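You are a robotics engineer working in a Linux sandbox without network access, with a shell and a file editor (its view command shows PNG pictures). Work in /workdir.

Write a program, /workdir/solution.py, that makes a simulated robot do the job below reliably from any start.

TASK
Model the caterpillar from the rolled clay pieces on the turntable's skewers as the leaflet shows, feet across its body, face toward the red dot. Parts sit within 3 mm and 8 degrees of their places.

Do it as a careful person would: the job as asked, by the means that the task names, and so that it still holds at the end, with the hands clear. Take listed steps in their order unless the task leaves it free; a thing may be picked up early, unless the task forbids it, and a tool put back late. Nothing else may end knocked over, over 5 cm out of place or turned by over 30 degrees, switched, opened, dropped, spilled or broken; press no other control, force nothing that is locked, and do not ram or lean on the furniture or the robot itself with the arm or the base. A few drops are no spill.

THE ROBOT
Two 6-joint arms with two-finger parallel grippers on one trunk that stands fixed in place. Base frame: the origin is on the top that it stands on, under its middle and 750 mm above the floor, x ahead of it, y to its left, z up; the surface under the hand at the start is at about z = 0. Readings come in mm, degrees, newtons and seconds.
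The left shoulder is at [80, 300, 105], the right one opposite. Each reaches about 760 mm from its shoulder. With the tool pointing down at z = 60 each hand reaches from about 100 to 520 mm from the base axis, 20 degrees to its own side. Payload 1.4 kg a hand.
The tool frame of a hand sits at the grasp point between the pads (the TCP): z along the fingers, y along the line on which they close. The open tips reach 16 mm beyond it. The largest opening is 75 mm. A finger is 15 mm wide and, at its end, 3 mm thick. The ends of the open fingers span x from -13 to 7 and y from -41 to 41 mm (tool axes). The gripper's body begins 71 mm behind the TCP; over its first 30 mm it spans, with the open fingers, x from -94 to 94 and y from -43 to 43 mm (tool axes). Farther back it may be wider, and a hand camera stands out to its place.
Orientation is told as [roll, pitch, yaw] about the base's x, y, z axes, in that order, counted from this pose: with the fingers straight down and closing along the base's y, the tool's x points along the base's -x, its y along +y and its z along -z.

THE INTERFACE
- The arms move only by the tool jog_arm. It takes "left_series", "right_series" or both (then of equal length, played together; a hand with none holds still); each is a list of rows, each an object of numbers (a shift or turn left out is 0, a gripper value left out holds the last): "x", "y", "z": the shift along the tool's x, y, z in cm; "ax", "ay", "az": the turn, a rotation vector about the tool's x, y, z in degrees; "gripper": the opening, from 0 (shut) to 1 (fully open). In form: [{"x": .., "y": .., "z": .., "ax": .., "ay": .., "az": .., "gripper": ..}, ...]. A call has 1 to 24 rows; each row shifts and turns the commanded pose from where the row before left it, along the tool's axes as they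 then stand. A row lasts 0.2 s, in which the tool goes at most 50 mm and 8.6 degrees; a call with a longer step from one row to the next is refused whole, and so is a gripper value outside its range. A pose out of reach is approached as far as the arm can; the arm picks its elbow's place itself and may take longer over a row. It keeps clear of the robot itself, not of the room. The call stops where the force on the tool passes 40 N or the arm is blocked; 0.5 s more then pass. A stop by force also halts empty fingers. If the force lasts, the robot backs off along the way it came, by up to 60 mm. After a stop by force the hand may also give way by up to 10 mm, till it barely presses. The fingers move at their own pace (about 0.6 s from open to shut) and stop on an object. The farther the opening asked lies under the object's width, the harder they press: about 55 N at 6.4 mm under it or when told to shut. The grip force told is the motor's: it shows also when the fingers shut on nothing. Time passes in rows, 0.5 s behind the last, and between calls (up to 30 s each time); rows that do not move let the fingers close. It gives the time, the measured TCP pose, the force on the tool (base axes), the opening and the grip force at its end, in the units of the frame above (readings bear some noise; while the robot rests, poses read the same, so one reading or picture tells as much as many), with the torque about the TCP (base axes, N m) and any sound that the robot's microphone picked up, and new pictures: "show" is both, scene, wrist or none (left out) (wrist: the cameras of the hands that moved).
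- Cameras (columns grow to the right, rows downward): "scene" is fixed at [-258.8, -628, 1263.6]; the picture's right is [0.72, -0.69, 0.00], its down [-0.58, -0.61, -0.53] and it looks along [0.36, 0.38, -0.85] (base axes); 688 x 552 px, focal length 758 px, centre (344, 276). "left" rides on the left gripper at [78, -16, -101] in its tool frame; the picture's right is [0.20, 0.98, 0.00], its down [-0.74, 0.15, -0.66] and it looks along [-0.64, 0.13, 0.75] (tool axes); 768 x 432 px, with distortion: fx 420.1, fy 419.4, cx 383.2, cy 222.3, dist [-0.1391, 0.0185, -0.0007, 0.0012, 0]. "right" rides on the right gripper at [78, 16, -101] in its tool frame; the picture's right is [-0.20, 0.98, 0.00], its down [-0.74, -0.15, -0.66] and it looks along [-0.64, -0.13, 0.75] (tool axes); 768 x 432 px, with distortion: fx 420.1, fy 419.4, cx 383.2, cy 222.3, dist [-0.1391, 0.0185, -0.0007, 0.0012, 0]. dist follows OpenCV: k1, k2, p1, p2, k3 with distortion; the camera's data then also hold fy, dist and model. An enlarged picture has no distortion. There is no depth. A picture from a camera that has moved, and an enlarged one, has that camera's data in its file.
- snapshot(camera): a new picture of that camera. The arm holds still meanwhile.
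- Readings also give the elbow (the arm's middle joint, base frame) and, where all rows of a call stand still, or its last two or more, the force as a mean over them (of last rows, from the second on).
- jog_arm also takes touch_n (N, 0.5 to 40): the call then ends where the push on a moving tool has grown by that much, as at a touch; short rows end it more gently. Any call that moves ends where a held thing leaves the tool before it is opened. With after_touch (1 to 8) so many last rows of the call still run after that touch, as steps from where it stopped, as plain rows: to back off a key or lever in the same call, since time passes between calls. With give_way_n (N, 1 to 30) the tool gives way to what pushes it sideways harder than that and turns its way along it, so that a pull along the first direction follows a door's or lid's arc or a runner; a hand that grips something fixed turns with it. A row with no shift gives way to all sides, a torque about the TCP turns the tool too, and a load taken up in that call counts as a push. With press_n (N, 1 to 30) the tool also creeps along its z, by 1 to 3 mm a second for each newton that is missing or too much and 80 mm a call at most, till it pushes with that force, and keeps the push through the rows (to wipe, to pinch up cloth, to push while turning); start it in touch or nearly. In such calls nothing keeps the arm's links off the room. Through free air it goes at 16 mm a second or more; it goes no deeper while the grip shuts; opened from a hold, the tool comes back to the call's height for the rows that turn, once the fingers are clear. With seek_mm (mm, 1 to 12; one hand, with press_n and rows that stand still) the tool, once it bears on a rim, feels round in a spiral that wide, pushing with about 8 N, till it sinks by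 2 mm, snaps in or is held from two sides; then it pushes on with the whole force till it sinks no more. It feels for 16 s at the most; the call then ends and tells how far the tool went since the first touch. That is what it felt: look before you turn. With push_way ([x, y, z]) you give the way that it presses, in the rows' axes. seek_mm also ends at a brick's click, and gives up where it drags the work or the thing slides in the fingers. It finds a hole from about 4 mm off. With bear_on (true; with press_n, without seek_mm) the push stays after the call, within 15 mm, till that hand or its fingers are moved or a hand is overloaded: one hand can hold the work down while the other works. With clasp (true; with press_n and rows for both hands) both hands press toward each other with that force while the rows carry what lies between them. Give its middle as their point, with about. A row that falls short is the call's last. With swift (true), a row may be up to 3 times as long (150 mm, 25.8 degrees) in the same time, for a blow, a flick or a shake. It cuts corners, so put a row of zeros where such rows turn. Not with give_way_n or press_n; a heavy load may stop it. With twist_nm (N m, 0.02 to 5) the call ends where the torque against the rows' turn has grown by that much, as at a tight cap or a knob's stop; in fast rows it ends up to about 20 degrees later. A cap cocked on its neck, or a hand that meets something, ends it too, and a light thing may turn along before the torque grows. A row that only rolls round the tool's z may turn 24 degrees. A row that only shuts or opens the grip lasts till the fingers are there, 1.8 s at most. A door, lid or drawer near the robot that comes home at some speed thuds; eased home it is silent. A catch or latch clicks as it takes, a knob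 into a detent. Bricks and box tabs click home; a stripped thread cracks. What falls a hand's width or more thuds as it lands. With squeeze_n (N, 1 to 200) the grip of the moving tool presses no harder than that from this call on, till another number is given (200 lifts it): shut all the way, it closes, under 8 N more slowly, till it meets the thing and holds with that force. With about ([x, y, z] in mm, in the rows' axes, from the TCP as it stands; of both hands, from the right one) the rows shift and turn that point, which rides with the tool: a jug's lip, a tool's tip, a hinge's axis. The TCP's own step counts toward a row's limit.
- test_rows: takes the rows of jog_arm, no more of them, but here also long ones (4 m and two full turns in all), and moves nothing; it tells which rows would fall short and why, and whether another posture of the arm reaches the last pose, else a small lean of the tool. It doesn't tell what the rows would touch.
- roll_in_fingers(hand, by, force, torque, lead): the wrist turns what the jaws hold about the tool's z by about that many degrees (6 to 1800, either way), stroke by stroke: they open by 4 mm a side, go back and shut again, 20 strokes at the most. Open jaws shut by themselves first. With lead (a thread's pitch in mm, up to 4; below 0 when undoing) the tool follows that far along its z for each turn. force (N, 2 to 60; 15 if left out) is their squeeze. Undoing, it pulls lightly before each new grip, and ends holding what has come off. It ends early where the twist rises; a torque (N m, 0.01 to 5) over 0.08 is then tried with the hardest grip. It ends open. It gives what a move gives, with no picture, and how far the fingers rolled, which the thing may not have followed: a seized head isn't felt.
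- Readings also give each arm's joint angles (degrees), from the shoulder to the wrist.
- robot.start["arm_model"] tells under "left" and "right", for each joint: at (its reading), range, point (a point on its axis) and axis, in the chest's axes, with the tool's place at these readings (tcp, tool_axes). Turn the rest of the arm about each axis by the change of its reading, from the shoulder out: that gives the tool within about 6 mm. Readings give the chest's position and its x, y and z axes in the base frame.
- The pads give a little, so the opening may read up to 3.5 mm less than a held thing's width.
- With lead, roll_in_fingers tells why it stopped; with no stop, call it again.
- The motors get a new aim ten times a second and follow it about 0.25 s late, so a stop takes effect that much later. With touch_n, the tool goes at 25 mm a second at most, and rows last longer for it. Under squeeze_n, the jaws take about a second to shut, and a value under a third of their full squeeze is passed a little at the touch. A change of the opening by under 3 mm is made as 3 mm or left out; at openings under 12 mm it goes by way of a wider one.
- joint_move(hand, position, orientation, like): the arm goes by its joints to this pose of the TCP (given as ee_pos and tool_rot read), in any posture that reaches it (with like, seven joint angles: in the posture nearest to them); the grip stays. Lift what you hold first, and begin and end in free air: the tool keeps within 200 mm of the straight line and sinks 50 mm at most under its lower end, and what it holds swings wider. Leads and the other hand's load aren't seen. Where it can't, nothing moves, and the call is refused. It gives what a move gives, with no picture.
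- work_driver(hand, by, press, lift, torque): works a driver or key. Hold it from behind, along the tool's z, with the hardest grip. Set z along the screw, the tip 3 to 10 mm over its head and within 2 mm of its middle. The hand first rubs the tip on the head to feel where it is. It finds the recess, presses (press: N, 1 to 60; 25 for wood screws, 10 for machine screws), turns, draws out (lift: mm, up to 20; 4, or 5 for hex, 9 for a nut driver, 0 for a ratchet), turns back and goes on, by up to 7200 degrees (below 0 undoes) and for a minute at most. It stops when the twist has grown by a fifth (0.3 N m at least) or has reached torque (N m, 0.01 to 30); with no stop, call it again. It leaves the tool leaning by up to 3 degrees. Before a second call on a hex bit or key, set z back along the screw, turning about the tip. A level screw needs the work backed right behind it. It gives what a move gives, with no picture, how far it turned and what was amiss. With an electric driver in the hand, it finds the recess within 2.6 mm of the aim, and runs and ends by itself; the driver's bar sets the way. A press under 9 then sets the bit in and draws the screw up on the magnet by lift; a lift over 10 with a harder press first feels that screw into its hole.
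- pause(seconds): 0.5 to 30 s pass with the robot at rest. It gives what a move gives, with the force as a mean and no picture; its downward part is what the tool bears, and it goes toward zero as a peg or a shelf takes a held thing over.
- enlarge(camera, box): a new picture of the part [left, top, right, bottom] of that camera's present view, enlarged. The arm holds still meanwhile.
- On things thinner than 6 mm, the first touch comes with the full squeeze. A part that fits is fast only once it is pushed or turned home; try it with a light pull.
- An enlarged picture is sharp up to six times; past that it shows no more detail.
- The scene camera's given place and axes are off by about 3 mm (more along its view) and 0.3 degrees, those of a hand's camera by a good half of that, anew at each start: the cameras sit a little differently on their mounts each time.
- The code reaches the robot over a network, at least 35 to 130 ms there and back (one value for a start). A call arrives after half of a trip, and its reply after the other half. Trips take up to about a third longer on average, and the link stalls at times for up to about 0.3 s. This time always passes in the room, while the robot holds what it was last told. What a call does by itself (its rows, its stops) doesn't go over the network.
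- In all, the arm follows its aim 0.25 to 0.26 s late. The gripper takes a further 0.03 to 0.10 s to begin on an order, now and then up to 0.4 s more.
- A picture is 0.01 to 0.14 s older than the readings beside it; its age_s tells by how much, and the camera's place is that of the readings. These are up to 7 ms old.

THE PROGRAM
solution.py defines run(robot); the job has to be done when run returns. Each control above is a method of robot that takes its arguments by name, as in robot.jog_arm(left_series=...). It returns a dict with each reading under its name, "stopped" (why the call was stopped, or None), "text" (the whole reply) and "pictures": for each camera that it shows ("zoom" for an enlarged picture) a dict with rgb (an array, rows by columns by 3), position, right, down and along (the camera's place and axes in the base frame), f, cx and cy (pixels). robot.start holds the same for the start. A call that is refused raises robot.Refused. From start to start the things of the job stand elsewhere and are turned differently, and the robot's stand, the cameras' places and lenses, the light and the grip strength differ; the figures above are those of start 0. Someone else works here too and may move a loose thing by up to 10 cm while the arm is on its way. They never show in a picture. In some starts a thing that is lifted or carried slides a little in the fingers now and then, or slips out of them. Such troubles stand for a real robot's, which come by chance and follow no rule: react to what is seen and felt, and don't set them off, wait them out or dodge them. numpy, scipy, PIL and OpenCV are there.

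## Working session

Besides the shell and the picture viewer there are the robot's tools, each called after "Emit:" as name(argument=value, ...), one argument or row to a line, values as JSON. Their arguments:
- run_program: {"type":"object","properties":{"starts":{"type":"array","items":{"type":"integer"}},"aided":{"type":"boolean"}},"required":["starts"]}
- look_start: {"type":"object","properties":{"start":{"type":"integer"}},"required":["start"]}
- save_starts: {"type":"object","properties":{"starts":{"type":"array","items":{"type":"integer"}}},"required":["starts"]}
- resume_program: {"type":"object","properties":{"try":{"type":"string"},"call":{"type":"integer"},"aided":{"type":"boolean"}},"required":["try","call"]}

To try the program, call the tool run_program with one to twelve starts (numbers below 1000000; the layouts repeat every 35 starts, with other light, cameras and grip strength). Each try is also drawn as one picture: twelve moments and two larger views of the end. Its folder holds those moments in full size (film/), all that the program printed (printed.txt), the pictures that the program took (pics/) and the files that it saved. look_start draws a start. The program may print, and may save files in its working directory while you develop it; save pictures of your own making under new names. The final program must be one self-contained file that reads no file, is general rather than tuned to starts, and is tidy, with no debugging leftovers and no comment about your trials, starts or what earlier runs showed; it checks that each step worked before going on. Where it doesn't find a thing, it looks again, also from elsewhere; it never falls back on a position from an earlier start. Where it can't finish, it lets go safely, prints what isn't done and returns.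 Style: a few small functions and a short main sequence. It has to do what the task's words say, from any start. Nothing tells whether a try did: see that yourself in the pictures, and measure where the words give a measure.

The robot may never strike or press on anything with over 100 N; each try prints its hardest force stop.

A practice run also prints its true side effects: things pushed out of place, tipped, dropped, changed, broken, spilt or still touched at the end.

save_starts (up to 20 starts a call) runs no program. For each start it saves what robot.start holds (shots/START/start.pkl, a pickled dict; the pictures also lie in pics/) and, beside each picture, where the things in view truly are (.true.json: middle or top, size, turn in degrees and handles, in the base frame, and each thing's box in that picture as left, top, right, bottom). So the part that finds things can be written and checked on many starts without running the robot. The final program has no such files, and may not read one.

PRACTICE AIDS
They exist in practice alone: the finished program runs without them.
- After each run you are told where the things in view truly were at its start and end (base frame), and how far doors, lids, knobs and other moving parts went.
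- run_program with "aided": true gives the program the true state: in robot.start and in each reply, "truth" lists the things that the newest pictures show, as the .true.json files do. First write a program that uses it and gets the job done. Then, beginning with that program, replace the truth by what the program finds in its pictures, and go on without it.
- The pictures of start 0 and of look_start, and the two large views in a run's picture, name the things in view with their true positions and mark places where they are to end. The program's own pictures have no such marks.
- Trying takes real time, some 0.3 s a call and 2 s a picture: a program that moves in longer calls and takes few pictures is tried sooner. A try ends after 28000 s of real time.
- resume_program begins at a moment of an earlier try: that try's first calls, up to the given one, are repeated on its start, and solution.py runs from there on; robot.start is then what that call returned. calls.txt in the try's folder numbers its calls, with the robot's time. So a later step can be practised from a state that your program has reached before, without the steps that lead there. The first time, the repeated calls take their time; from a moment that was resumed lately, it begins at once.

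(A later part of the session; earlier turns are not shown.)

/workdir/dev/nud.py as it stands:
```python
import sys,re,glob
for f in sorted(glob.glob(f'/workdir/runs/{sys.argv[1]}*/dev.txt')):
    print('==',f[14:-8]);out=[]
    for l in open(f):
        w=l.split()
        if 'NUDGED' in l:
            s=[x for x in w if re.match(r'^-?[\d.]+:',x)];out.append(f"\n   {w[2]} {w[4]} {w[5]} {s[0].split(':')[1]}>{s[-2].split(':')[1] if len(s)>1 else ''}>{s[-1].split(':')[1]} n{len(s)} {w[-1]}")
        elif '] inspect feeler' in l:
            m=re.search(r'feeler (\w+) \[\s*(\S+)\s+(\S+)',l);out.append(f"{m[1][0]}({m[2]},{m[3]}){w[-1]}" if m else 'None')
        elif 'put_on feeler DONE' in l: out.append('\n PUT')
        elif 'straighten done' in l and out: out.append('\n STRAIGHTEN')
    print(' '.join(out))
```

View /workdir/viz/m.png

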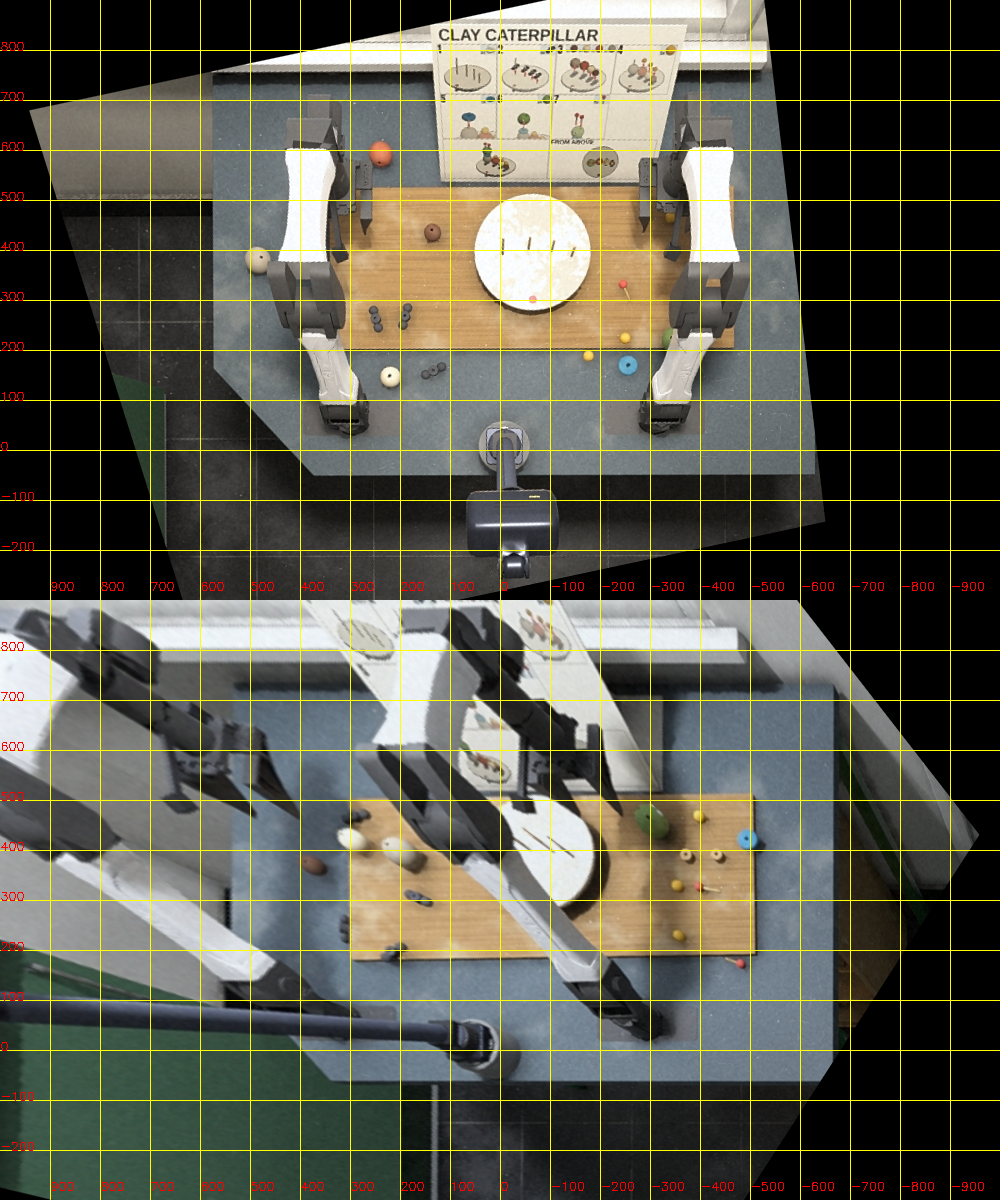

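```bash
cd /workdir; for s in 51 55; do grep -B3 "sight_turntable TROUBLE" runs/038_start$s/dev.txt | cut -c1-170; done; grep -B4 "put_on TROUBLE.*missed" runs/038_start55/dev.txt | cut -c1-170;  grep -B5 "put_on TROUBLE" runs/038_start43/dev.txt | cut -c1-170; grep -B3 "put_on TROUBLE" runs/038_start50/dev.txt | cut -c1-170; python3 dev/nud.py 038 | cut -c1-120 | awk '/==/{printf "\n%s",$0;next} /PUT/{printf " PUT";next} NF{n++; printf " %s",$NF}'
```

```text
[132 t237 v50] best_seating pitch -30 slant -1 9.0
[132 t237 v50] best_seating pitch -30 slant -1 9.0
[134 t241 v51]    measure_load feet q0.87 m1 at [383.  -53.4 188.2] tilt 1 moved [ 0.1  0.1 -0. ] 0.1 true [371.0, -47.0, 187.0] 1 90.0
[135 t241 v52] sight_turntable TROUBLE Trouble the turntable is not where it was ['sight_turntable']
[130 t223 v52] best_seating pitch -49 slant -1 2.0
[130 t223 v52] best_seating pitch -49 slant -1 2.0
[132 t228 v53]    measure_load feet q0.85 m0 at [ 386.  -128.7  185.3] tilt 2 moved [ 0.8 -0.1  0.1] 1.0 true [367.0, -94.0, 183.0] 1 92.0
[133 t228 v54] sight_turntable TROUBLE Trouble the turntable is not where it was ['sight_turntable']
[808 t1154 v244] best_grasp feeler 37.6 right pitch 30 slant 15 17.0
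[811 t1168 v245]    approach feeler q1.00 m0 at [ 166.8 -438.6   11.4] tilt 79 moved [1.4 0.6 3. ] 4.8 true [183.0, -411.0, 6.0] 81 -163.0
[813 t1170 v245]       straight 2 2 err [-0.5  1.7 -0.2] 0.8deg F [ 0.1 -0.6  0. ] 28.0
[816 t1173 v245]       straight 1 3 err [ 0.5 -0.2 -0.6] 0.4deg F [ 0.8 -0.6  0.1] 28.0
[819 t1177 v245] put_on TROUBLE Trouble the fingers missed the feeler ['put_on', 'fetch', 'take_up', 'grasp']
--
[861 t1250 v266] best_grasp feeler 37.5 right pitch 31 slant 16 17.0
[864 t1259 v267]    approach feeler q1.00 m0 at [ 168.9 -431.9   10.9] tilt 79 moved [1.  0.4 2.5] 1.9 true [184.0, -404.0, 6.0] 81 -164.0
[865 t1260 v267]       straight 2 1 err [ 0.5 -0.4  1.4] 0.7deg F [ 0.1 -1.5  0.3] 26.9
[866 t1262 v267]       straight 1 1 err [-0.7  0.2 -0.3] 0.2deg F [ 0.3 -0.9  0.7] 26.9
[869 t1266 v267] put_on TROUBLE Trouble the fingers missed the feeler ['put_on', 'fetch', 'take_up', 'grasp']
--
[911 t1340 v288] best_grasp feeler 36.6 right pitch 24 slant 20 17.0
[914 t1350 v289]    approach feeler q1.00 m0 at [ 170.1 -421.9   10.4] tilt 79 moved [0.7 1.5 2. ] 5.5 true [190.0, -394.0, 6.0] 81 176.0
[916 t1353 v289]       straight 2 2 err [-0.5  0.6 -0.5] 1.0deg F [ 1.1 -0.8  0.3] 26.9
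[918 t1355 v289]       straight 1 2 err [ 0.3 -0.  -0.6] 0.2deg F [-1.   0.1 -0.2] 26.9
[921 t1359 v289] put_on TROUBLE Trouble the fingers missed the feeler ['put_on', 'fetch', 'take_up', 'grasp']
[719 t1052 v215]       straight 1 6 err [0.9 0.7 0.1] 1.8deg F [0.7 0.7 1.8] 16.1
[724 t1060 v217]    examine feeler q0.82 m0 at [251.8  49.4  11.1] tilt 94 moved [ 1.8  1.4 -7.3] 94.0 true [234.0, 39.0, 16.0] 81 178.0
[724 t1060 v217] grasp_costs MAKESHIFT inf
[724 t1060 v217] best_grasp TROUBLE Crowded no way to take the feeler ['best_grasp']
[724 t1060 v217] make_room TROUBLE Trouble the feeler is out of reach ['make_room']
[724 t1060 v217] put_on TROUBLE Trouble the feeler is out of reach ['put_on', 'fetch', 'make_room']
[124 t227 v43]    examine feet q0.78 m1 at [290.5 263.8   7.5] tilt 1 moved [-1.5 -2.2  1. ] 44.3 true [272.0, 270.0, 7.0] 0 -43.0
[125 t233 v43] best_grasp feet 17.8 right pitch -40 slant -0 20.0
[129 t246 v44]    approach feet q0.26 m0 at [294.3 263.1   8. ] tilt 1 moved [ 3.8 -0.7  1.5] 0.7 true [272.0, 270.0, 7.0] 0 -43.0
[129 t246 v44] put_on TROUBLE Trouble the feet does not lie as it did ['put_on', 'fetch', 'take_up', 'grasp', 'approach']
--
[207 t382 v76]    examine feet q0.83 m2 at [290.7 262.1   7.7] tilt 1 moved [-1.3  0.1  1.2] 44.5 true [272.0, 270.0, 7.0] 0 -43.0
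[208 t387 v76] best_grasp feet 13.7 right pitch -40 slant -0 20.0
[212 t399 v77]    approach feet q0.27 m0 at [295.  262.3   8.1] tilt 1 moved [4.2 0.2 1.6] 0.6 true [272.0, 270.0, 7.0] 0 -43.0
[212 t399 v77] put_on TROUBLE Trouble the feet does not lie as it did ['put_on', 'fetch', 'take_up', 'grasp', 'approach']
--
[252 t464 v97]    examine feet q0.85 m1 at [290.9 263.    7. ] tilt 1 moved [-1.1 -1.   0.5] 44.6 true [272.0, 270.0, 7.0] 0 -43.0
[253 t470 v97] best_grasp feet 14.2 right pitch -40 slant -0 20.0
[257 t480 v98]    approach feet q0.33 m0 at [294.  262.4   8.4] tilt 1 moved [ 3.2 -0.6  1.9] 1.2 true [272.0, 270.0, 7.0] 0 -43.0
[257 t480 v98] put_on TROUBLE Trouble the feet does not lie as it did ['put_on', 'fetch', 'take_up', 'grasp', 'approach']

== 038_start43 None PUT F(-5.2,-1.7)10 T(1.3,-1.7)3 PUT
== 038_start46
== 038_start48
== 038_start50 PUT T(1.5,-1.5)3 PUT
== 038_start51 PUT F(-5.2,1.4)10 F(-5.2,-3.4)12 F(1.7,-3.6)7 T(2.1,0.9)3 PUT F(-1.,-3.7)9/8 F(3.1,-3.6)9/6 F(3.1,0.8)6/7 F(-1.3,-3.9)8/8 F(-3.1,-4.1)10/8 F(-5.4,1.)10/8 F(0.7,-3.5)7/8 F(-5.3,1.)10/8 F(1.4,-3.9)6/8 F(4.5,0.9)6/9 F(0.,-3.7)6/8 F(4.,0.9)8/8 F(0.1,-3.6)8/4 F(-4.8,0.3)9/4 F(1.1,-3.8)7/4 F(-4.9,1.2)9/11 F(0.3,-3.7)8/11 F(4.5,3.4)4/11 F(-1.1,3.5)4/7 T(2.1,0.8)4/3
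== 038_start52 PUT PUT F(-1.1,-3.7)7/5 T(-2.3,-1.9)2/5
== 038_start53
== 038_start55 None PUT F(-5.1,2.3)10 F(2.2,3.3)8 F(3.1,-1.6)6 T(-1.9,-1.9)4 PUT F(1.5,-4.)8/5 F(-2.2,-2.2)4/5 T(1.9,1.8)4/4
```

```bash
cd /workdir && ls src dev && wc -l src/*.py && cat mk.sh && cat src/a_geo.py src/b_vision.py src/c_models.py
```

```text
dev:
b.sh
data.py
feel.py
ins.py
kin.py
lib.py
montage.py
nud.py
off.py
r1.py
s.py
shapefit.py
sub.py
t.sh
vis.py

src:
a_geo.py
b_vision.py
c_models.py
d_arm.py
e_room.py
f_find.py
g_survey.py
h_plan.py
i_task.py
y_dev.py
  123 src/a_geo.py
  167 src/b_vision.py
  154 src/c_models.py
  178 src/d_arm.py
  153 src/e_room.py
   84 src/f_find.py
  187 src/g_survey.py
  188 src/h_plan.py
  371 src/i_task.py
   99 src/y_dev.py
 1704 total
#!/bin/sh
cd /workdir
if [ "$1" = final ]; then cat src/[a-w]_*.py > solution.py; else cat src/[a-w]_*.py src/y_dev.py > solution.py; fi
python3 -c "import ast;ast.parse(open('solution.py').read())"; wc -l solution.py
"""Model the clay caterpillar on the turntable's skewers.

The hand cameras do all the seeing: models of the things are fitted to the edges in their pictures. Views of the
turntable first teach each arm how its readings are off. Then each part in the leaflet's order is found, taken (and
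regripped if it lies the wrong way), threaded on and inspected. The steps are at the end of this file.
"""
from contextlib import suppress
from copy import copy

import cv2
import numpy as np
from scipy.spatial import ConvexHull
from scipy.spatial.transform import Rotation

# ---------------------------------------------------------------- geometry
# Lengths are mm and angles degrees; a pose is a 4 x 4 matrix, or a stack of them.

X, Y, Z = np.eye(3)
DICE = np.random.default_rng(0)


def norm(v):
    return np.linalg.norm(v, axis=-1)


def unit(v):
    return v / (norm(v)[..., None] + 1e-12)


def pose(place=(0, 0, 0), axes=np.eye(3)):
    T = np.zeros(np.broadcast_shapes(np.shape(place)[:-1], np.shape(axes)[:-2]) + (4, 4))
    T[..., :3, :3], T[..., :3, 3], T[..., 3, 3] = axes, place, 1
    return T


def twist(v):
    """The pose for a shift and a rotation vector, six numbers."""
    v = np.asarray(v, float)
    axes = Rotation.from_rotvec(np.radians(v[..., 3:]).reshape(-1, 3)).as_matrix()
    return pose(v[..., :3], axes.reshape(v.shape[:-1] + (3, 3)))


def untwist(T):
    turns = Rotation.from_matrix(T[..., :3, :3].reshape(-1, 3, 3)).as_rotvec(degrees=True)
    return np.concatenate([T[..., :3, 3], turns.reshape(T.shape[:-2] + (3,))], -1)


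def turn(axis, by):
    return twist(np.multiply.outer(by, np.r_[0, 0, 0, axis]))


def inv(T):
    axes = T[..., :3, :3].swapaxes(-1, -2)
    return pose(-(axes @ T[..., :3, 3:])[..., 0], axes)


def apply(T, points):
    points = np.asarray(points, float)
    moved = np.atleast_2d(points) @ T[..., :3, :3].swapaxes(-1, -2) + T[..., None, :3, 3]
    return moved[..., 0, :] if points.ndim == 1 else moved


def grid(*ranges):
    return np.stack(np.meshgrid(*ranges, indexing='ij'), -1).reshape(-1, len(ranges))


def angle(a, b):
    return np.degrees(np.arccos(np.clip((unit(a) * unit(b)).sum(-1), -1, 1)))


def gap(A, B):
    """Distance and angle between two poses."""
    v = untwist(inv(A) @ B)
    return norm(v[..., :3]), norm(v[..., 3:])


# ---------------------------------------------------------------- kinematics

DOWN = turn(Y, 180)
TOOL = DOWN @ pose([44, 0, 166.4])
BASES = {'left': pose([60, 300, 105]), 'right': pose([60, -300, 105])}
LINKS = [((0, 0, 0), Z, 0), ((20, 0, 0), Y, 0), ((0, 0, 264), Y, 90),
         ((245, 0, 60), Y, 90), ((0, 0, -74), X, 0), ((0, 0, 0), Z, 0)]
LOWEST = np.array([-148, -88, 23, -88, -88, -118])  # the elbow is kept short of the full stretch
HIGHEST = np.array([148, 118, 175, 88, 88, 118])


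def link_poses(base, q):
    poses = []
    for i, (offset, axis, zero) in enumerate(LINKS):
        base = base @ pose(offset) @ turn(axis, q[..., i] - zero)
        poses.append(base)
    return poses


def forward(base, q):
    return link_poses(base, q)[-1] @ TOOL


def backward(base, T):
    """The joint angles for tool poses; out of reach, the elbow lies beyond its limit."""
    wrist = inv(base) @ T @ inv(TOOL)
    x, y, z = np.moveaxis(wrist[..., :3, 3], -1, 0)
    yaw = np.degrees(np.arctan2(y, x))
    wrist = turn(Z, -yaw) @ wrist
    side = -np.degrees(np.arcsin(np.clip(wrist[..., 1, 2], -1, 1)))
    pitch = np.arctan2(wrist[..., 0, 2], wrist[..., 2, 2])
    out, up = np.hypot(x, y) - 20 + 74 * np.sin(pitch), z + 74 * np.cos(pitch)
    bend = np.arccos(np.clip((out ** 2 + up ** 2 - 264 ** 2 - 252.24 ** 2) / (2 * 264 * 252.24), -1, 1))
    shoulder = np.degrees(np.arctan2(out, up) - np.arctan2(252.24 * np.sin(bend), 264 + 252.24 * np.cos(bend)))
    elbow = np.degrees(bend) + 13.76
    wrist = turn(X, -side) @ turn(Y, -np.degrees(pitch)) @ wrist
    roll = np.degrees(np.arctan2(wrist[..., 1, 0], wrist[..., 0, 0]))
    return np.stack([yaw, shoulder, elbow, np.degrees(pitch) + 180 - shoulder - elbow, side, roll], -1)


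def gravity_torques(q):
    links = link_poses(pose(), q)
    masses = [(1, 1.3, (0, 0, 132)), (2, 1.0, (122, 0, 30)), (4, 0.45, (0, 0, 0)), (5, 1.0, (0, 0, -50))]
    return np.stack([
        sum((np.cross(apply(links[k], at) - links[j][..., :3, 3], -9.81e-3 * kg * Z)
             * (links[j][..., :3, :3] @ LINKS[j][1])).sum(-1) for k, kg, at in masses if k >= j)
        for j in range(6)], -1)


# ---------------------------------------------------------------- fitting models to pictures

def lathe(profile, at=(0, 0, 0), count=48):
    """The points of (radius, height) rings round the z axis."""
    a = np.arange(count) * 2 * np.pi / count
    return np.vstack([np.c_[r * np.cos(a), r * np.sin(a), np.full(count, z)] for r, z in profile]) + at


def oval(radius, half_height, floor=-np.inf):
    return [(radius * np.cos(a), max(floor, half_height * np.sin(a)))
            for a in np.linspace(-np.pi / 2, np.pi / 2, 33)]


BEARINGS = np.vstack([lathe([(np.cos(a), np.sin(a)) for a in np.radians([-60, -30, 0, 30, 60])], count=16), Z, -Z])


class Shape:
    """A convex solid, or a flat mark that shows only from the side it is facing."""

    def __init__(self, points, spacing=1.4, facing=None):
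        self.points, self.spacing, self.facing = np.asarray(points, float), spacing, facing
        self.faces = BEARINGS
        if facing is None and len(points) <= 64:
            self.faces = unit(np.unique(ConvexHull(points).equations[:, :3].round(4), axis=0))
        self.extent = (self.points @ self.faces.T).max(0)

    def hides(self, eye, points, margin=0):
        along = (points - eye) @ self.faces.T + 1e-9
        t = (self.extent + margin - self.faces @ eye) / along
        return np.where(along < 0, t, 0).max(1) < np.where(along > 0, t, 1).min(1).clip(max=1)

    def distance(self, points):
        """A lower bound of the distance from the solid."""
        away = norm(points - points.clip(self.points.min(0), self.points.max(0)))
        near = away < 70
        beyond = (points[near] @ self.faces.T - self.extent).max(-1)
        away[near] = np.where(beyond > 0, np.maximum(away[near], beyond), beyond)
        return away


def sample(image, pixels, how=cv2.INTER_LINEAR):
    count = pixels.size // 2
    rows = np.resize(np.float32(pixels), (count // 512 + 1, 512, 2))
    values = cv2.remap(image, rows, None, how, borderMode=cv2.BORDER_REPLICATE)
    return values.reshape(-1, *image.shape[2:])[:count].reshape(pixels.shape[:-1] + image.shape[2:])


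class Picture:
    def __init__(self, shot, place, blockers=(), cast=0):
        self.rgb, self.pose, self.blockers = shot['rgb'], place, list(blockers)
        self.f, self.centre = shot['f'], np.array([shot['cx'], shot['cy']])
        blurred = cv2.GaussianBlur(np.float32(self.rgb) / 255, (0, 0), 0.8 if self.f < 600 else 1.2)
        self.lab = cv2.cvtColor(blurred, cv2.COLOR_RGB2Lab)
        self.grain = 0.15 + np.median(norm(self.lab[2::4, ::4] - self.lab[:-2:4, ::4]))
        ratios = -np.diff(np.log(cv2.GaussianBlur(np.float32(self.rgb), (0, 0), 1.5) + 3))
        self.tints = np.float32(np.dstack([ratios, self.lab[..., 0] / 200]) - cast)  # log R/G, log G/B, lightness

    def behind(self, shapes, T):
        """The same picture, with what these solids cover taken as hidden."""
        other = copy(self)
        other.blockers = self.blockers + [(shapes, T)]
        return other

    def pixels(self, points):
        seen = apply(inv(self.pose), points)
        return seen[..., :2] / np.maximum(seen[..., 2:], 1) * self.f + self.centre

    def rays(self, pixels):
        flat = (pixels - self.centre) / self.f
        return unit(np.concatenate([flat, np.ones_like(flat[..., :1])], -1)) @ self.pose[:3, :3].T

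    def shows(self, points):
        pixels = self.pixels(points)
        shown = ((pixels > 3) & (pixels < np.array(self.rgb.shape[1::-1]) - 4)).all(-1)
        for shapes, T in self.blockers:
            for shape in shapes:
                shown &= ~shape.hides(apply(inv(T), self.pose[:3, 3]), apply(inv(T), points), 1)
        return shown

    def scale(self, point):
        return self.f / norm(point - self.pose[:3, 3])

    def contrast(self, pixels, normals, reach):
        """The change of colour along short lines through the pixels."""
        steps = np.arange(-reach - 1, reach + 1.1, 0.5)
        colours = sample(self.lab, pixels[:, None] + normals[:, None] * steps[:, None], cv2.INTER_CUBIC)
        return steps[2:-2], norm(colours[:, 4:] - colours[:, :-4])


def outline(picture, shapes, T):
    """Visible points on the model's contours, their outward normals in the picture and their shapes' numbers."""
    eye, rows = apply(inv(T), picture.pose[:3, 3]), [np.zeros((0, 6))]
    for i, shape in enumerate(shapes):
        if shape.facing is not None and unit(eye - shape.points.mean(0)) @ shape.facing < 0.3:
            continue
        pixels = picture.pixels(apply(T, shape.points))
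        hull = cv2.convexHull(np.float32(pixels), returnPoints=False)[:, 0]
        hull = np.r_[hull, hull[0]]
        sides = np.diff(pixels[hull], axis=0)
        way = np.r_[0, np.cumsum(norm(sides) + 1e-9)]
        at = np.arange(0.01, way[-1], shape.spacing * min(picture.scale(apply(T, shape.points[0])), 50))
        points = np.transpose([np.interp(at, way, c) for c in shape.points[hull].T])
        normals = unit(sides)[np.searchsorted(way, at) - 1][:, ::-1] * [1, -1]
        shown = picture.shows(apply(T, points))
        for other in shapes:
            if other is not shape and other.facing is None:
                shown &= ~other.hides(eye, points, 0 if shape.facing is None else -3.5)
        rows.append(np.c_[points, normals, np.full(len(at), i)][shown])
    rows = np.vstack(rows)
    return rows[:, :3], rows[:, 3:5], rows[:, 5].astype(int)


def nearest_edges(picture, pixels, normals, reach):
    steps, change = picture.contrast(pixels, normals, reach)
    before, middle, after = change[:, :-2], change[:, 1:-1], change[:, 2:]
    peaks = middle * ((middle >= before) & (middle > after))
    best = np.arange(len(pixels)), np.argmax(peaks / (peaks + 12) * np.exp(-(steps[1:-1] / reach) ** 2), 1)
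    fine = 0.25 * (before - after)[best] / np.minimum((before + after - 2 * middle)[best], -1e-6)
    sharpness = (peaks[best] - np.percentile(change, 30, 1)).clip(min=0) / picture.grain
    return pixels + normals * (steps[1:-1][best[1]] + fine.clip(-0.5, 0.5))[:, None], sharpness


def slide(picture, shapes, T, reach):
    """Shift the model across the view, by up to so many pixels, to where it best meets edges."""
    points, normals, _ = outline(picture, shapes, T)
    if len(points) < 10:
        return T
    steps, change = picture.contrast(picture.pixels(apply(T, points)), normals, reach * 1.5)
    shifts = grid(*[np.arange(-reach, reach + 1)] * 2)
    index = np.rint((shifts @ normals.T - steps[0]) * 2).astype(int).clip(0, len(steps) - 1)
    best = shifts[np.argmax((change / (change + 10))[np.arange(len(points)), index].sum(1))]
    depth = apply(inv(picture.pose) @ T, points.mean(0))[2]
    return pose(picture.pose[:3, :2] @ best * depth / picture.f) @ T


class Fit:
    """The pose at which a model's contours lie on the edges of some pictures, near a first guess."""

    def __init__(self, pictures, shapes, guess, spread, reaches=(12, 8, 5, 3, 3), start=None):
        self.pose, prior = guess if start is None else start, np.diag(1 / np.repeat(spread, 6 // len(spread)) ** 2.0)
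        self.certainty, self.hits, self.numbers = prior, np.zeros(0, bool), np.zeros(0, int)
        for reach in reaches:
            contours = [(picture, *outline(picture, shapes, self.pose)) for picture in pictures]
            matches = [(picture, points, normals, numbers,
                        *nearest_edges(picture, picture.pixels(apply(self.pose, points)), normals, reach))
                       for picture, points, normals, numbers in contours if len(points)]
            for scale in reach / np.arange(3, 7) if matches else ():
                slopes, misses, strength, self.numbers = map(np.concatenate, zip(*[self.misses(*m) for m in matches]))
                weights = strength / (strength + 4) / (1 + (misses / scale) ** 2) ** 2 / (2 * scale) ** 2
                self.certainty = slopes.T @ (slopes * weights[:, None]) + prior
                pull = slopes.T @ (weights * misses) - prior @ untwist(inv(guess) @ self.pose)
                self.pose = self.pose @ twist(np.linalg.solve(self.certainty, pull))
                self.hits = (abs(misses) < reach / 3) & (strength > 1.5)
        self.marks = sum(self.hits[self.numbers == i].sum() > max(9, 0.65 * np.sum(self.numbers == i))
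                         for i, shape in enumerate(shapes) if shape.facing is not None)
        self.score = self.hits.sum() - 0.45 * len(self.hits)
        self.quality = self.hits.sum() / max(len(self.hits), 25)

    def misses(self, picture, points, normals, numbers, edges, strength):
        relative = inv(picture.pose) @ self.pose
        seen = apply(relative, points)
        flat = seen[:, :2] / seen[:, 2:]
        slopes = np.c_[normals, -(normals * flat).sum(1)] * picture.f / seen[:, 2:] @ relative[:3, :3]
        return (np.c_[slopes, np.radians(np.cross(points, slopes))],
                ((edges - flat * picture.f - picture.centre) * normals).sum(1), strength, numbers)


# ---------------------------------------------------------------- the things
# Shapes serve for seeing them; beads, rows of (x, y, z, radius), for keeping clear of them.

def chain(start, end, radius, count):
    return np.c_[np.linspace(start, end, count), np.full(count, radius)]


def carry(T, beads):
    moved = apply(T, beads[:, :3])
    return np.concatenate([moved, np.broadcast_to(beads[:, 3:], moved.shape[:-1] + (1,))], -1)


def ring(radius, at, facing, spacing=1):
    return Shape(lathe([(radius, 0)], at), spacing, facing)


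FINGER = np.array([(16, -5, 3), (-12, -29, 7), (-33, -46, 14), (-62, -94, 22)])  # z, back edge's x, thickness
HAND_BEADS = np.vstack([chain((-44, 0, -100), (-44, 0, -200), 34, 4), chain((-10, 0, -122), (60, 0, -114), 16, 4),
                        chain((88, -17, -110), (88, 17, -110), 20, 2), chain((-85, -25, -100), (-85, 25, -100), 16, 3)])


def hand_shapes(width):
    sections = [grid([back, 7], [width / 2, width / 2 + thick], [z]) for z, back, thick in FINGER]
    fingers = [Shape(np.vstack(pair) * [1, side, 1]) for pair in zip(sections, sections[1:]) for side in (1, -1)]
    return fingers + [Shape(grid([-94, 9], np.array([-1, 1]) * max(56, width / 2 + 25), [-62, -95]))]


def hand_corners(width):
    z = np.array([16, 11, 5, -3, -12, -33, -62, -95])
    backs, thicks = (np.interp(-z, -FINGER[:, 0], FINGER[:, i]) for i in (1, 2))
    return np.vstack([grid([back, (back + 7) / 2, 7], np.outer([1, -1], [width / 2, width / 2 + thick]).ravel(), [h],
                           [(16 - h) / 20]) for h, back, thick in zip(z, backs, thicks)])


BOARD_TOP, TURNTABLE_TOP = 10, 46
WOOD = np.array([0.24, 0.39, 0.29])
DOT = np.array([0, -91.9, 0.2])
SKEWERS = np.array([(-57.7, -3.7, 92), (-7.7, 6.3, 66.9), (37.1, 2.2, 60.6), (75, -7.9, 54.6)])
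TURNTABLE = [Shape(lathe([(111.2, -0.4)], count=360), 4, Z), ring(7.9, DOT, Z, 2.2),
             *[Shape(lathe([(2.35, 0), (2.35, h - 3), (1, h)], (x, y, 0), 24), 1.6) for x, y, h in SKEWERS]]
TURNTABLE_SOLID = Shape(lathe([(115, 0), (115, -36)], count=16))
SKEWER_BEADS = np.vstack([chain((x, y, 2), (x, y, h - 2), 2.6, int(h / 5)) for x, y, h in SKEWERS])
HOLDERS = [(29, -275, 0), (29, -335, 0)]
HOLDER_BEADS = np.vstack([np.c_[lathe([(6.5, 19.5)], at, 8), np.full(8, 5.5)] for at in HOLDERS])
BOARD = [Shape(grid([-160, 160], [-400, 400], [BOARD_TOP]), 10, Z),
         *[ring(radius, np.add(at, 24 * Z), Z, 2) for at in HOLDERS for radius in (3, 11)]]
BOARD_SOLID = Shape(grid([-160, 160], [-400, 400], [0, BOARD_TOP]))
LEAFLET = [Shape([(0, -210, 0), (0, 210, 0), (145, 210, 265), (145, -210, 265)], 8, unit(np.array([-265, 0, 145])))]
LEAFLET_SOLID = Shape(np.vstack([grid([0, 193], [-210, 210], [0]), grid([138, 150], [-210, 210], [265])]))
WALL_SOLID = Shape(grid([205, 400], [-1500, 1500], [0, 1500]))
MAST_SOLIDS = [Shape(lathe([(49, 0), (49, 40), (44, 75)], count=16)),
               Shape(np.vstack([lathe([(26, 60)], count=12), lathe([(26, 600)], (-180, 0, 0), 12)]))]


class Kind:
    """A sort of part. Its origin is where the fingers pinch it, and its z axis runs up the hole."""

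    def __init__(self, name, tint, foot, shapes, beads, tip_room, period=15):
        self.name, self.tint, self.foot, self.shapes, self.period = name, np.array(tint), foot, shapes, period
        self.beads = np.array(beads, float)
        self.radius = (norm(self.beads[:, :3]) + self.beads[:, 3]).max()
        self.girth, self.tip_room = min(self.radius, 2.5 * self.beads[0, 3]), tip_room
        self.solids = [shape for shape in shapes if shape.facing is None]
        self.skin = np.vstack([shape.points[::3] for shape in self.solids])
        marks = [(shape.points.mean(0), shape) for shape in shapes if shape.facing is not None]
        self.circles = np.array([[*bead, 0, 0, 0] for bead in self.beads]
                                + [[*at, norm(shape.points - at).max(), *shape.facing] for at, shape in marks])

    def height(self, poses):
        """How far the part reaches below its origin."""
        return -(poses[..., 2, :3] @ self.skin.T).min(-1)

    def difference(self, A, B):
        """The angle between two attitudes, but for spins that make no odds."""
        spin = angle(A[..., :3, 1], B[..., :3, 1]) + self.period / 2
        return np.maximum(angle(A[..., :3, 2], B[..., :3, 2]), abs(spin % self.period - self.period / 2))


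def funnel(height):
    way = np.sign(height)
    return [ring(5.05, (0, 0, height), way * Z), ring(3, (0, 0, height - 2 * way), way * Z)]


def top_hole(radius, x=0):
    rim = lathe([(3, 0)], (x, 0, 0))
    rim[:, 2] = np.sqrt(radius ** 2 - norm(rim) ** 2)
    return Shape(rim, 0.8, unit(rim.mean(0)))


def eyeball(azimuth):
    T = turn(Z, azimuth) @ turn(X, 70.5)
    return Shape(apply(T, lathe(oval(4.45, 2.6, 0), (0, 0, 25.1), 24)), 1, unit(T[:3, 2] + Z / 7))


def ball(name, tint, radius, foot, marks, tip_room=8, period=15):
    shapes = [Shape(lathe(oval(radius, radius, -foot)), radius / 10), *funnel(-foot), *marks]
    return Kind(name, tint, foot, shapes, [(0, 0, 0, radius)], tip_room, period)


GREY = ball('grey ball', (0.09, 0.13, 0.37), 25, 23.1, [top_hole(25)])
RED = ball('red ball', (0.57, 0.3, 0.28), 23, 21.1, [top_hole(23)])
CREAM = ball('cream ball', (0.05, 0.15, 0.45), 20, 17.2, [top_hole(20)])
BROWN = ball('brown ball', (0.34, 0.24, 0.22), 17, 14.4, [top_hole(17)])
BOBBLE = ball('bobble', (0.23, 0.87, 0.38), 10.5, 7.8, [], 3.5)
HEAD = ball('head', (-0.13, 0.51, 0.36), 26, 24, [top_hole(26, 12.5), top_hole(26, -12.5), eyeball(25), eyeball(-25)], 8, 360)
COLLAR = Kind('collar', (-0.49, -0.17, 0.31), 5.5,
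              [Shape(lathe([(14.5 + r, z) for r, z in oval(5.5, 5.5)]), 2), *funnel(5.5), *funnel(-5.5)],
              np.c_[lathe([(14.5, 0)], count=12), np.full(12, 5.5)], 2.5)
FEET = Kind('feet', (0.02, -0.02, 0.2), 6.5,
            [Shape(lathe([(9.4, 6.5), (9.8, 6.1), (9.8, -6.1), (9.4, -6.5)])), ring(9.6, (0, 0, 6.5), Z, 3),
             ring(3, (0, 0, 6.5), Z), ring(9.6, (0, 0, -6.5), -Z, 3), *funnel(-6.5),
             *[Shape(lathe(oval(9.45, 7.45, -5.45), (0, y, -1.05))) for y in (17.45, -17.45)],
             *[ring(6.45, (0, y, -6.5), -Z, 2) for y in (17.45, -17.45)]],
            [(0, 17.5, -1, 9), (0, 0, 0, 9.8), (0, -17.5, -1, 9)], 3.5, 180)
FEELER = Kind('feeler', (0.75, 0.19, 0.27), 37.9,
              [Shape(lathe(oval(8.4, 8.4))), Shape(lathe([(2.45, -7), (2.45, -34.9), (1, -37.9)]), 0.8)],
              np.vstack([[(0, 0, 0, 8.4)], chain((0, 0, -13), (0, 0, -35.3), 2.45, 6)]), 4.5)
KINDS = [FEET, GREY, RED, CREAM, BROWN, BOBBLE, COLLAR, HEAD, FEELER]


class Part:
    """A part, its pose (in the room if loose, in the tool if held) and how sure that is, up to 1."""

    def __init__(self, kind, place, score=1):
        self.kind, self.pose, self.score = kind, place, score

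    def examined(self):
        return self.score == 1

    def beads(self):
        return carry(self.pose, self.kind.beads if self.examined() else np.array([[0, 0, 0, self.kind.girth]]))


class Seat(Part):
    """Where a part belongs on the turntable, and by how much it is then threaded on."""

    def __init__(self, kind, place, depth):
        super().__init__(kind, pose(place))
        self.depth = depth


def skewered(kind, skewer, bottom):
    x, y, tip = SKEWERS[skewer]
    return Seat(kind, (x, y, bottom + kind.foot), tip - bottom)


HEAD_SEAT = skewered(HEAD, 0, 71.8)
SEATS = [*[skewered(FEET, i, 0) for i in range(4)],
         *[skewered(kind, i, 13) for i, kind in enumerate([GREY, RED, CREAM, BROWN])],
         skewered(BOBBLE, 1, 56.7), skewered(BOBBLE, 2, 49.8), skewered(BOBBLE, 3, 43.9),
         skewered(COLLAR, 0, 60.8), HEAD_SEAT,
         *[Seat(FEELER, apply(HEAD_SEAT.pose, (x, 0, 46.8)), 14.5) for x in (-12.5, 12.5)]]
```

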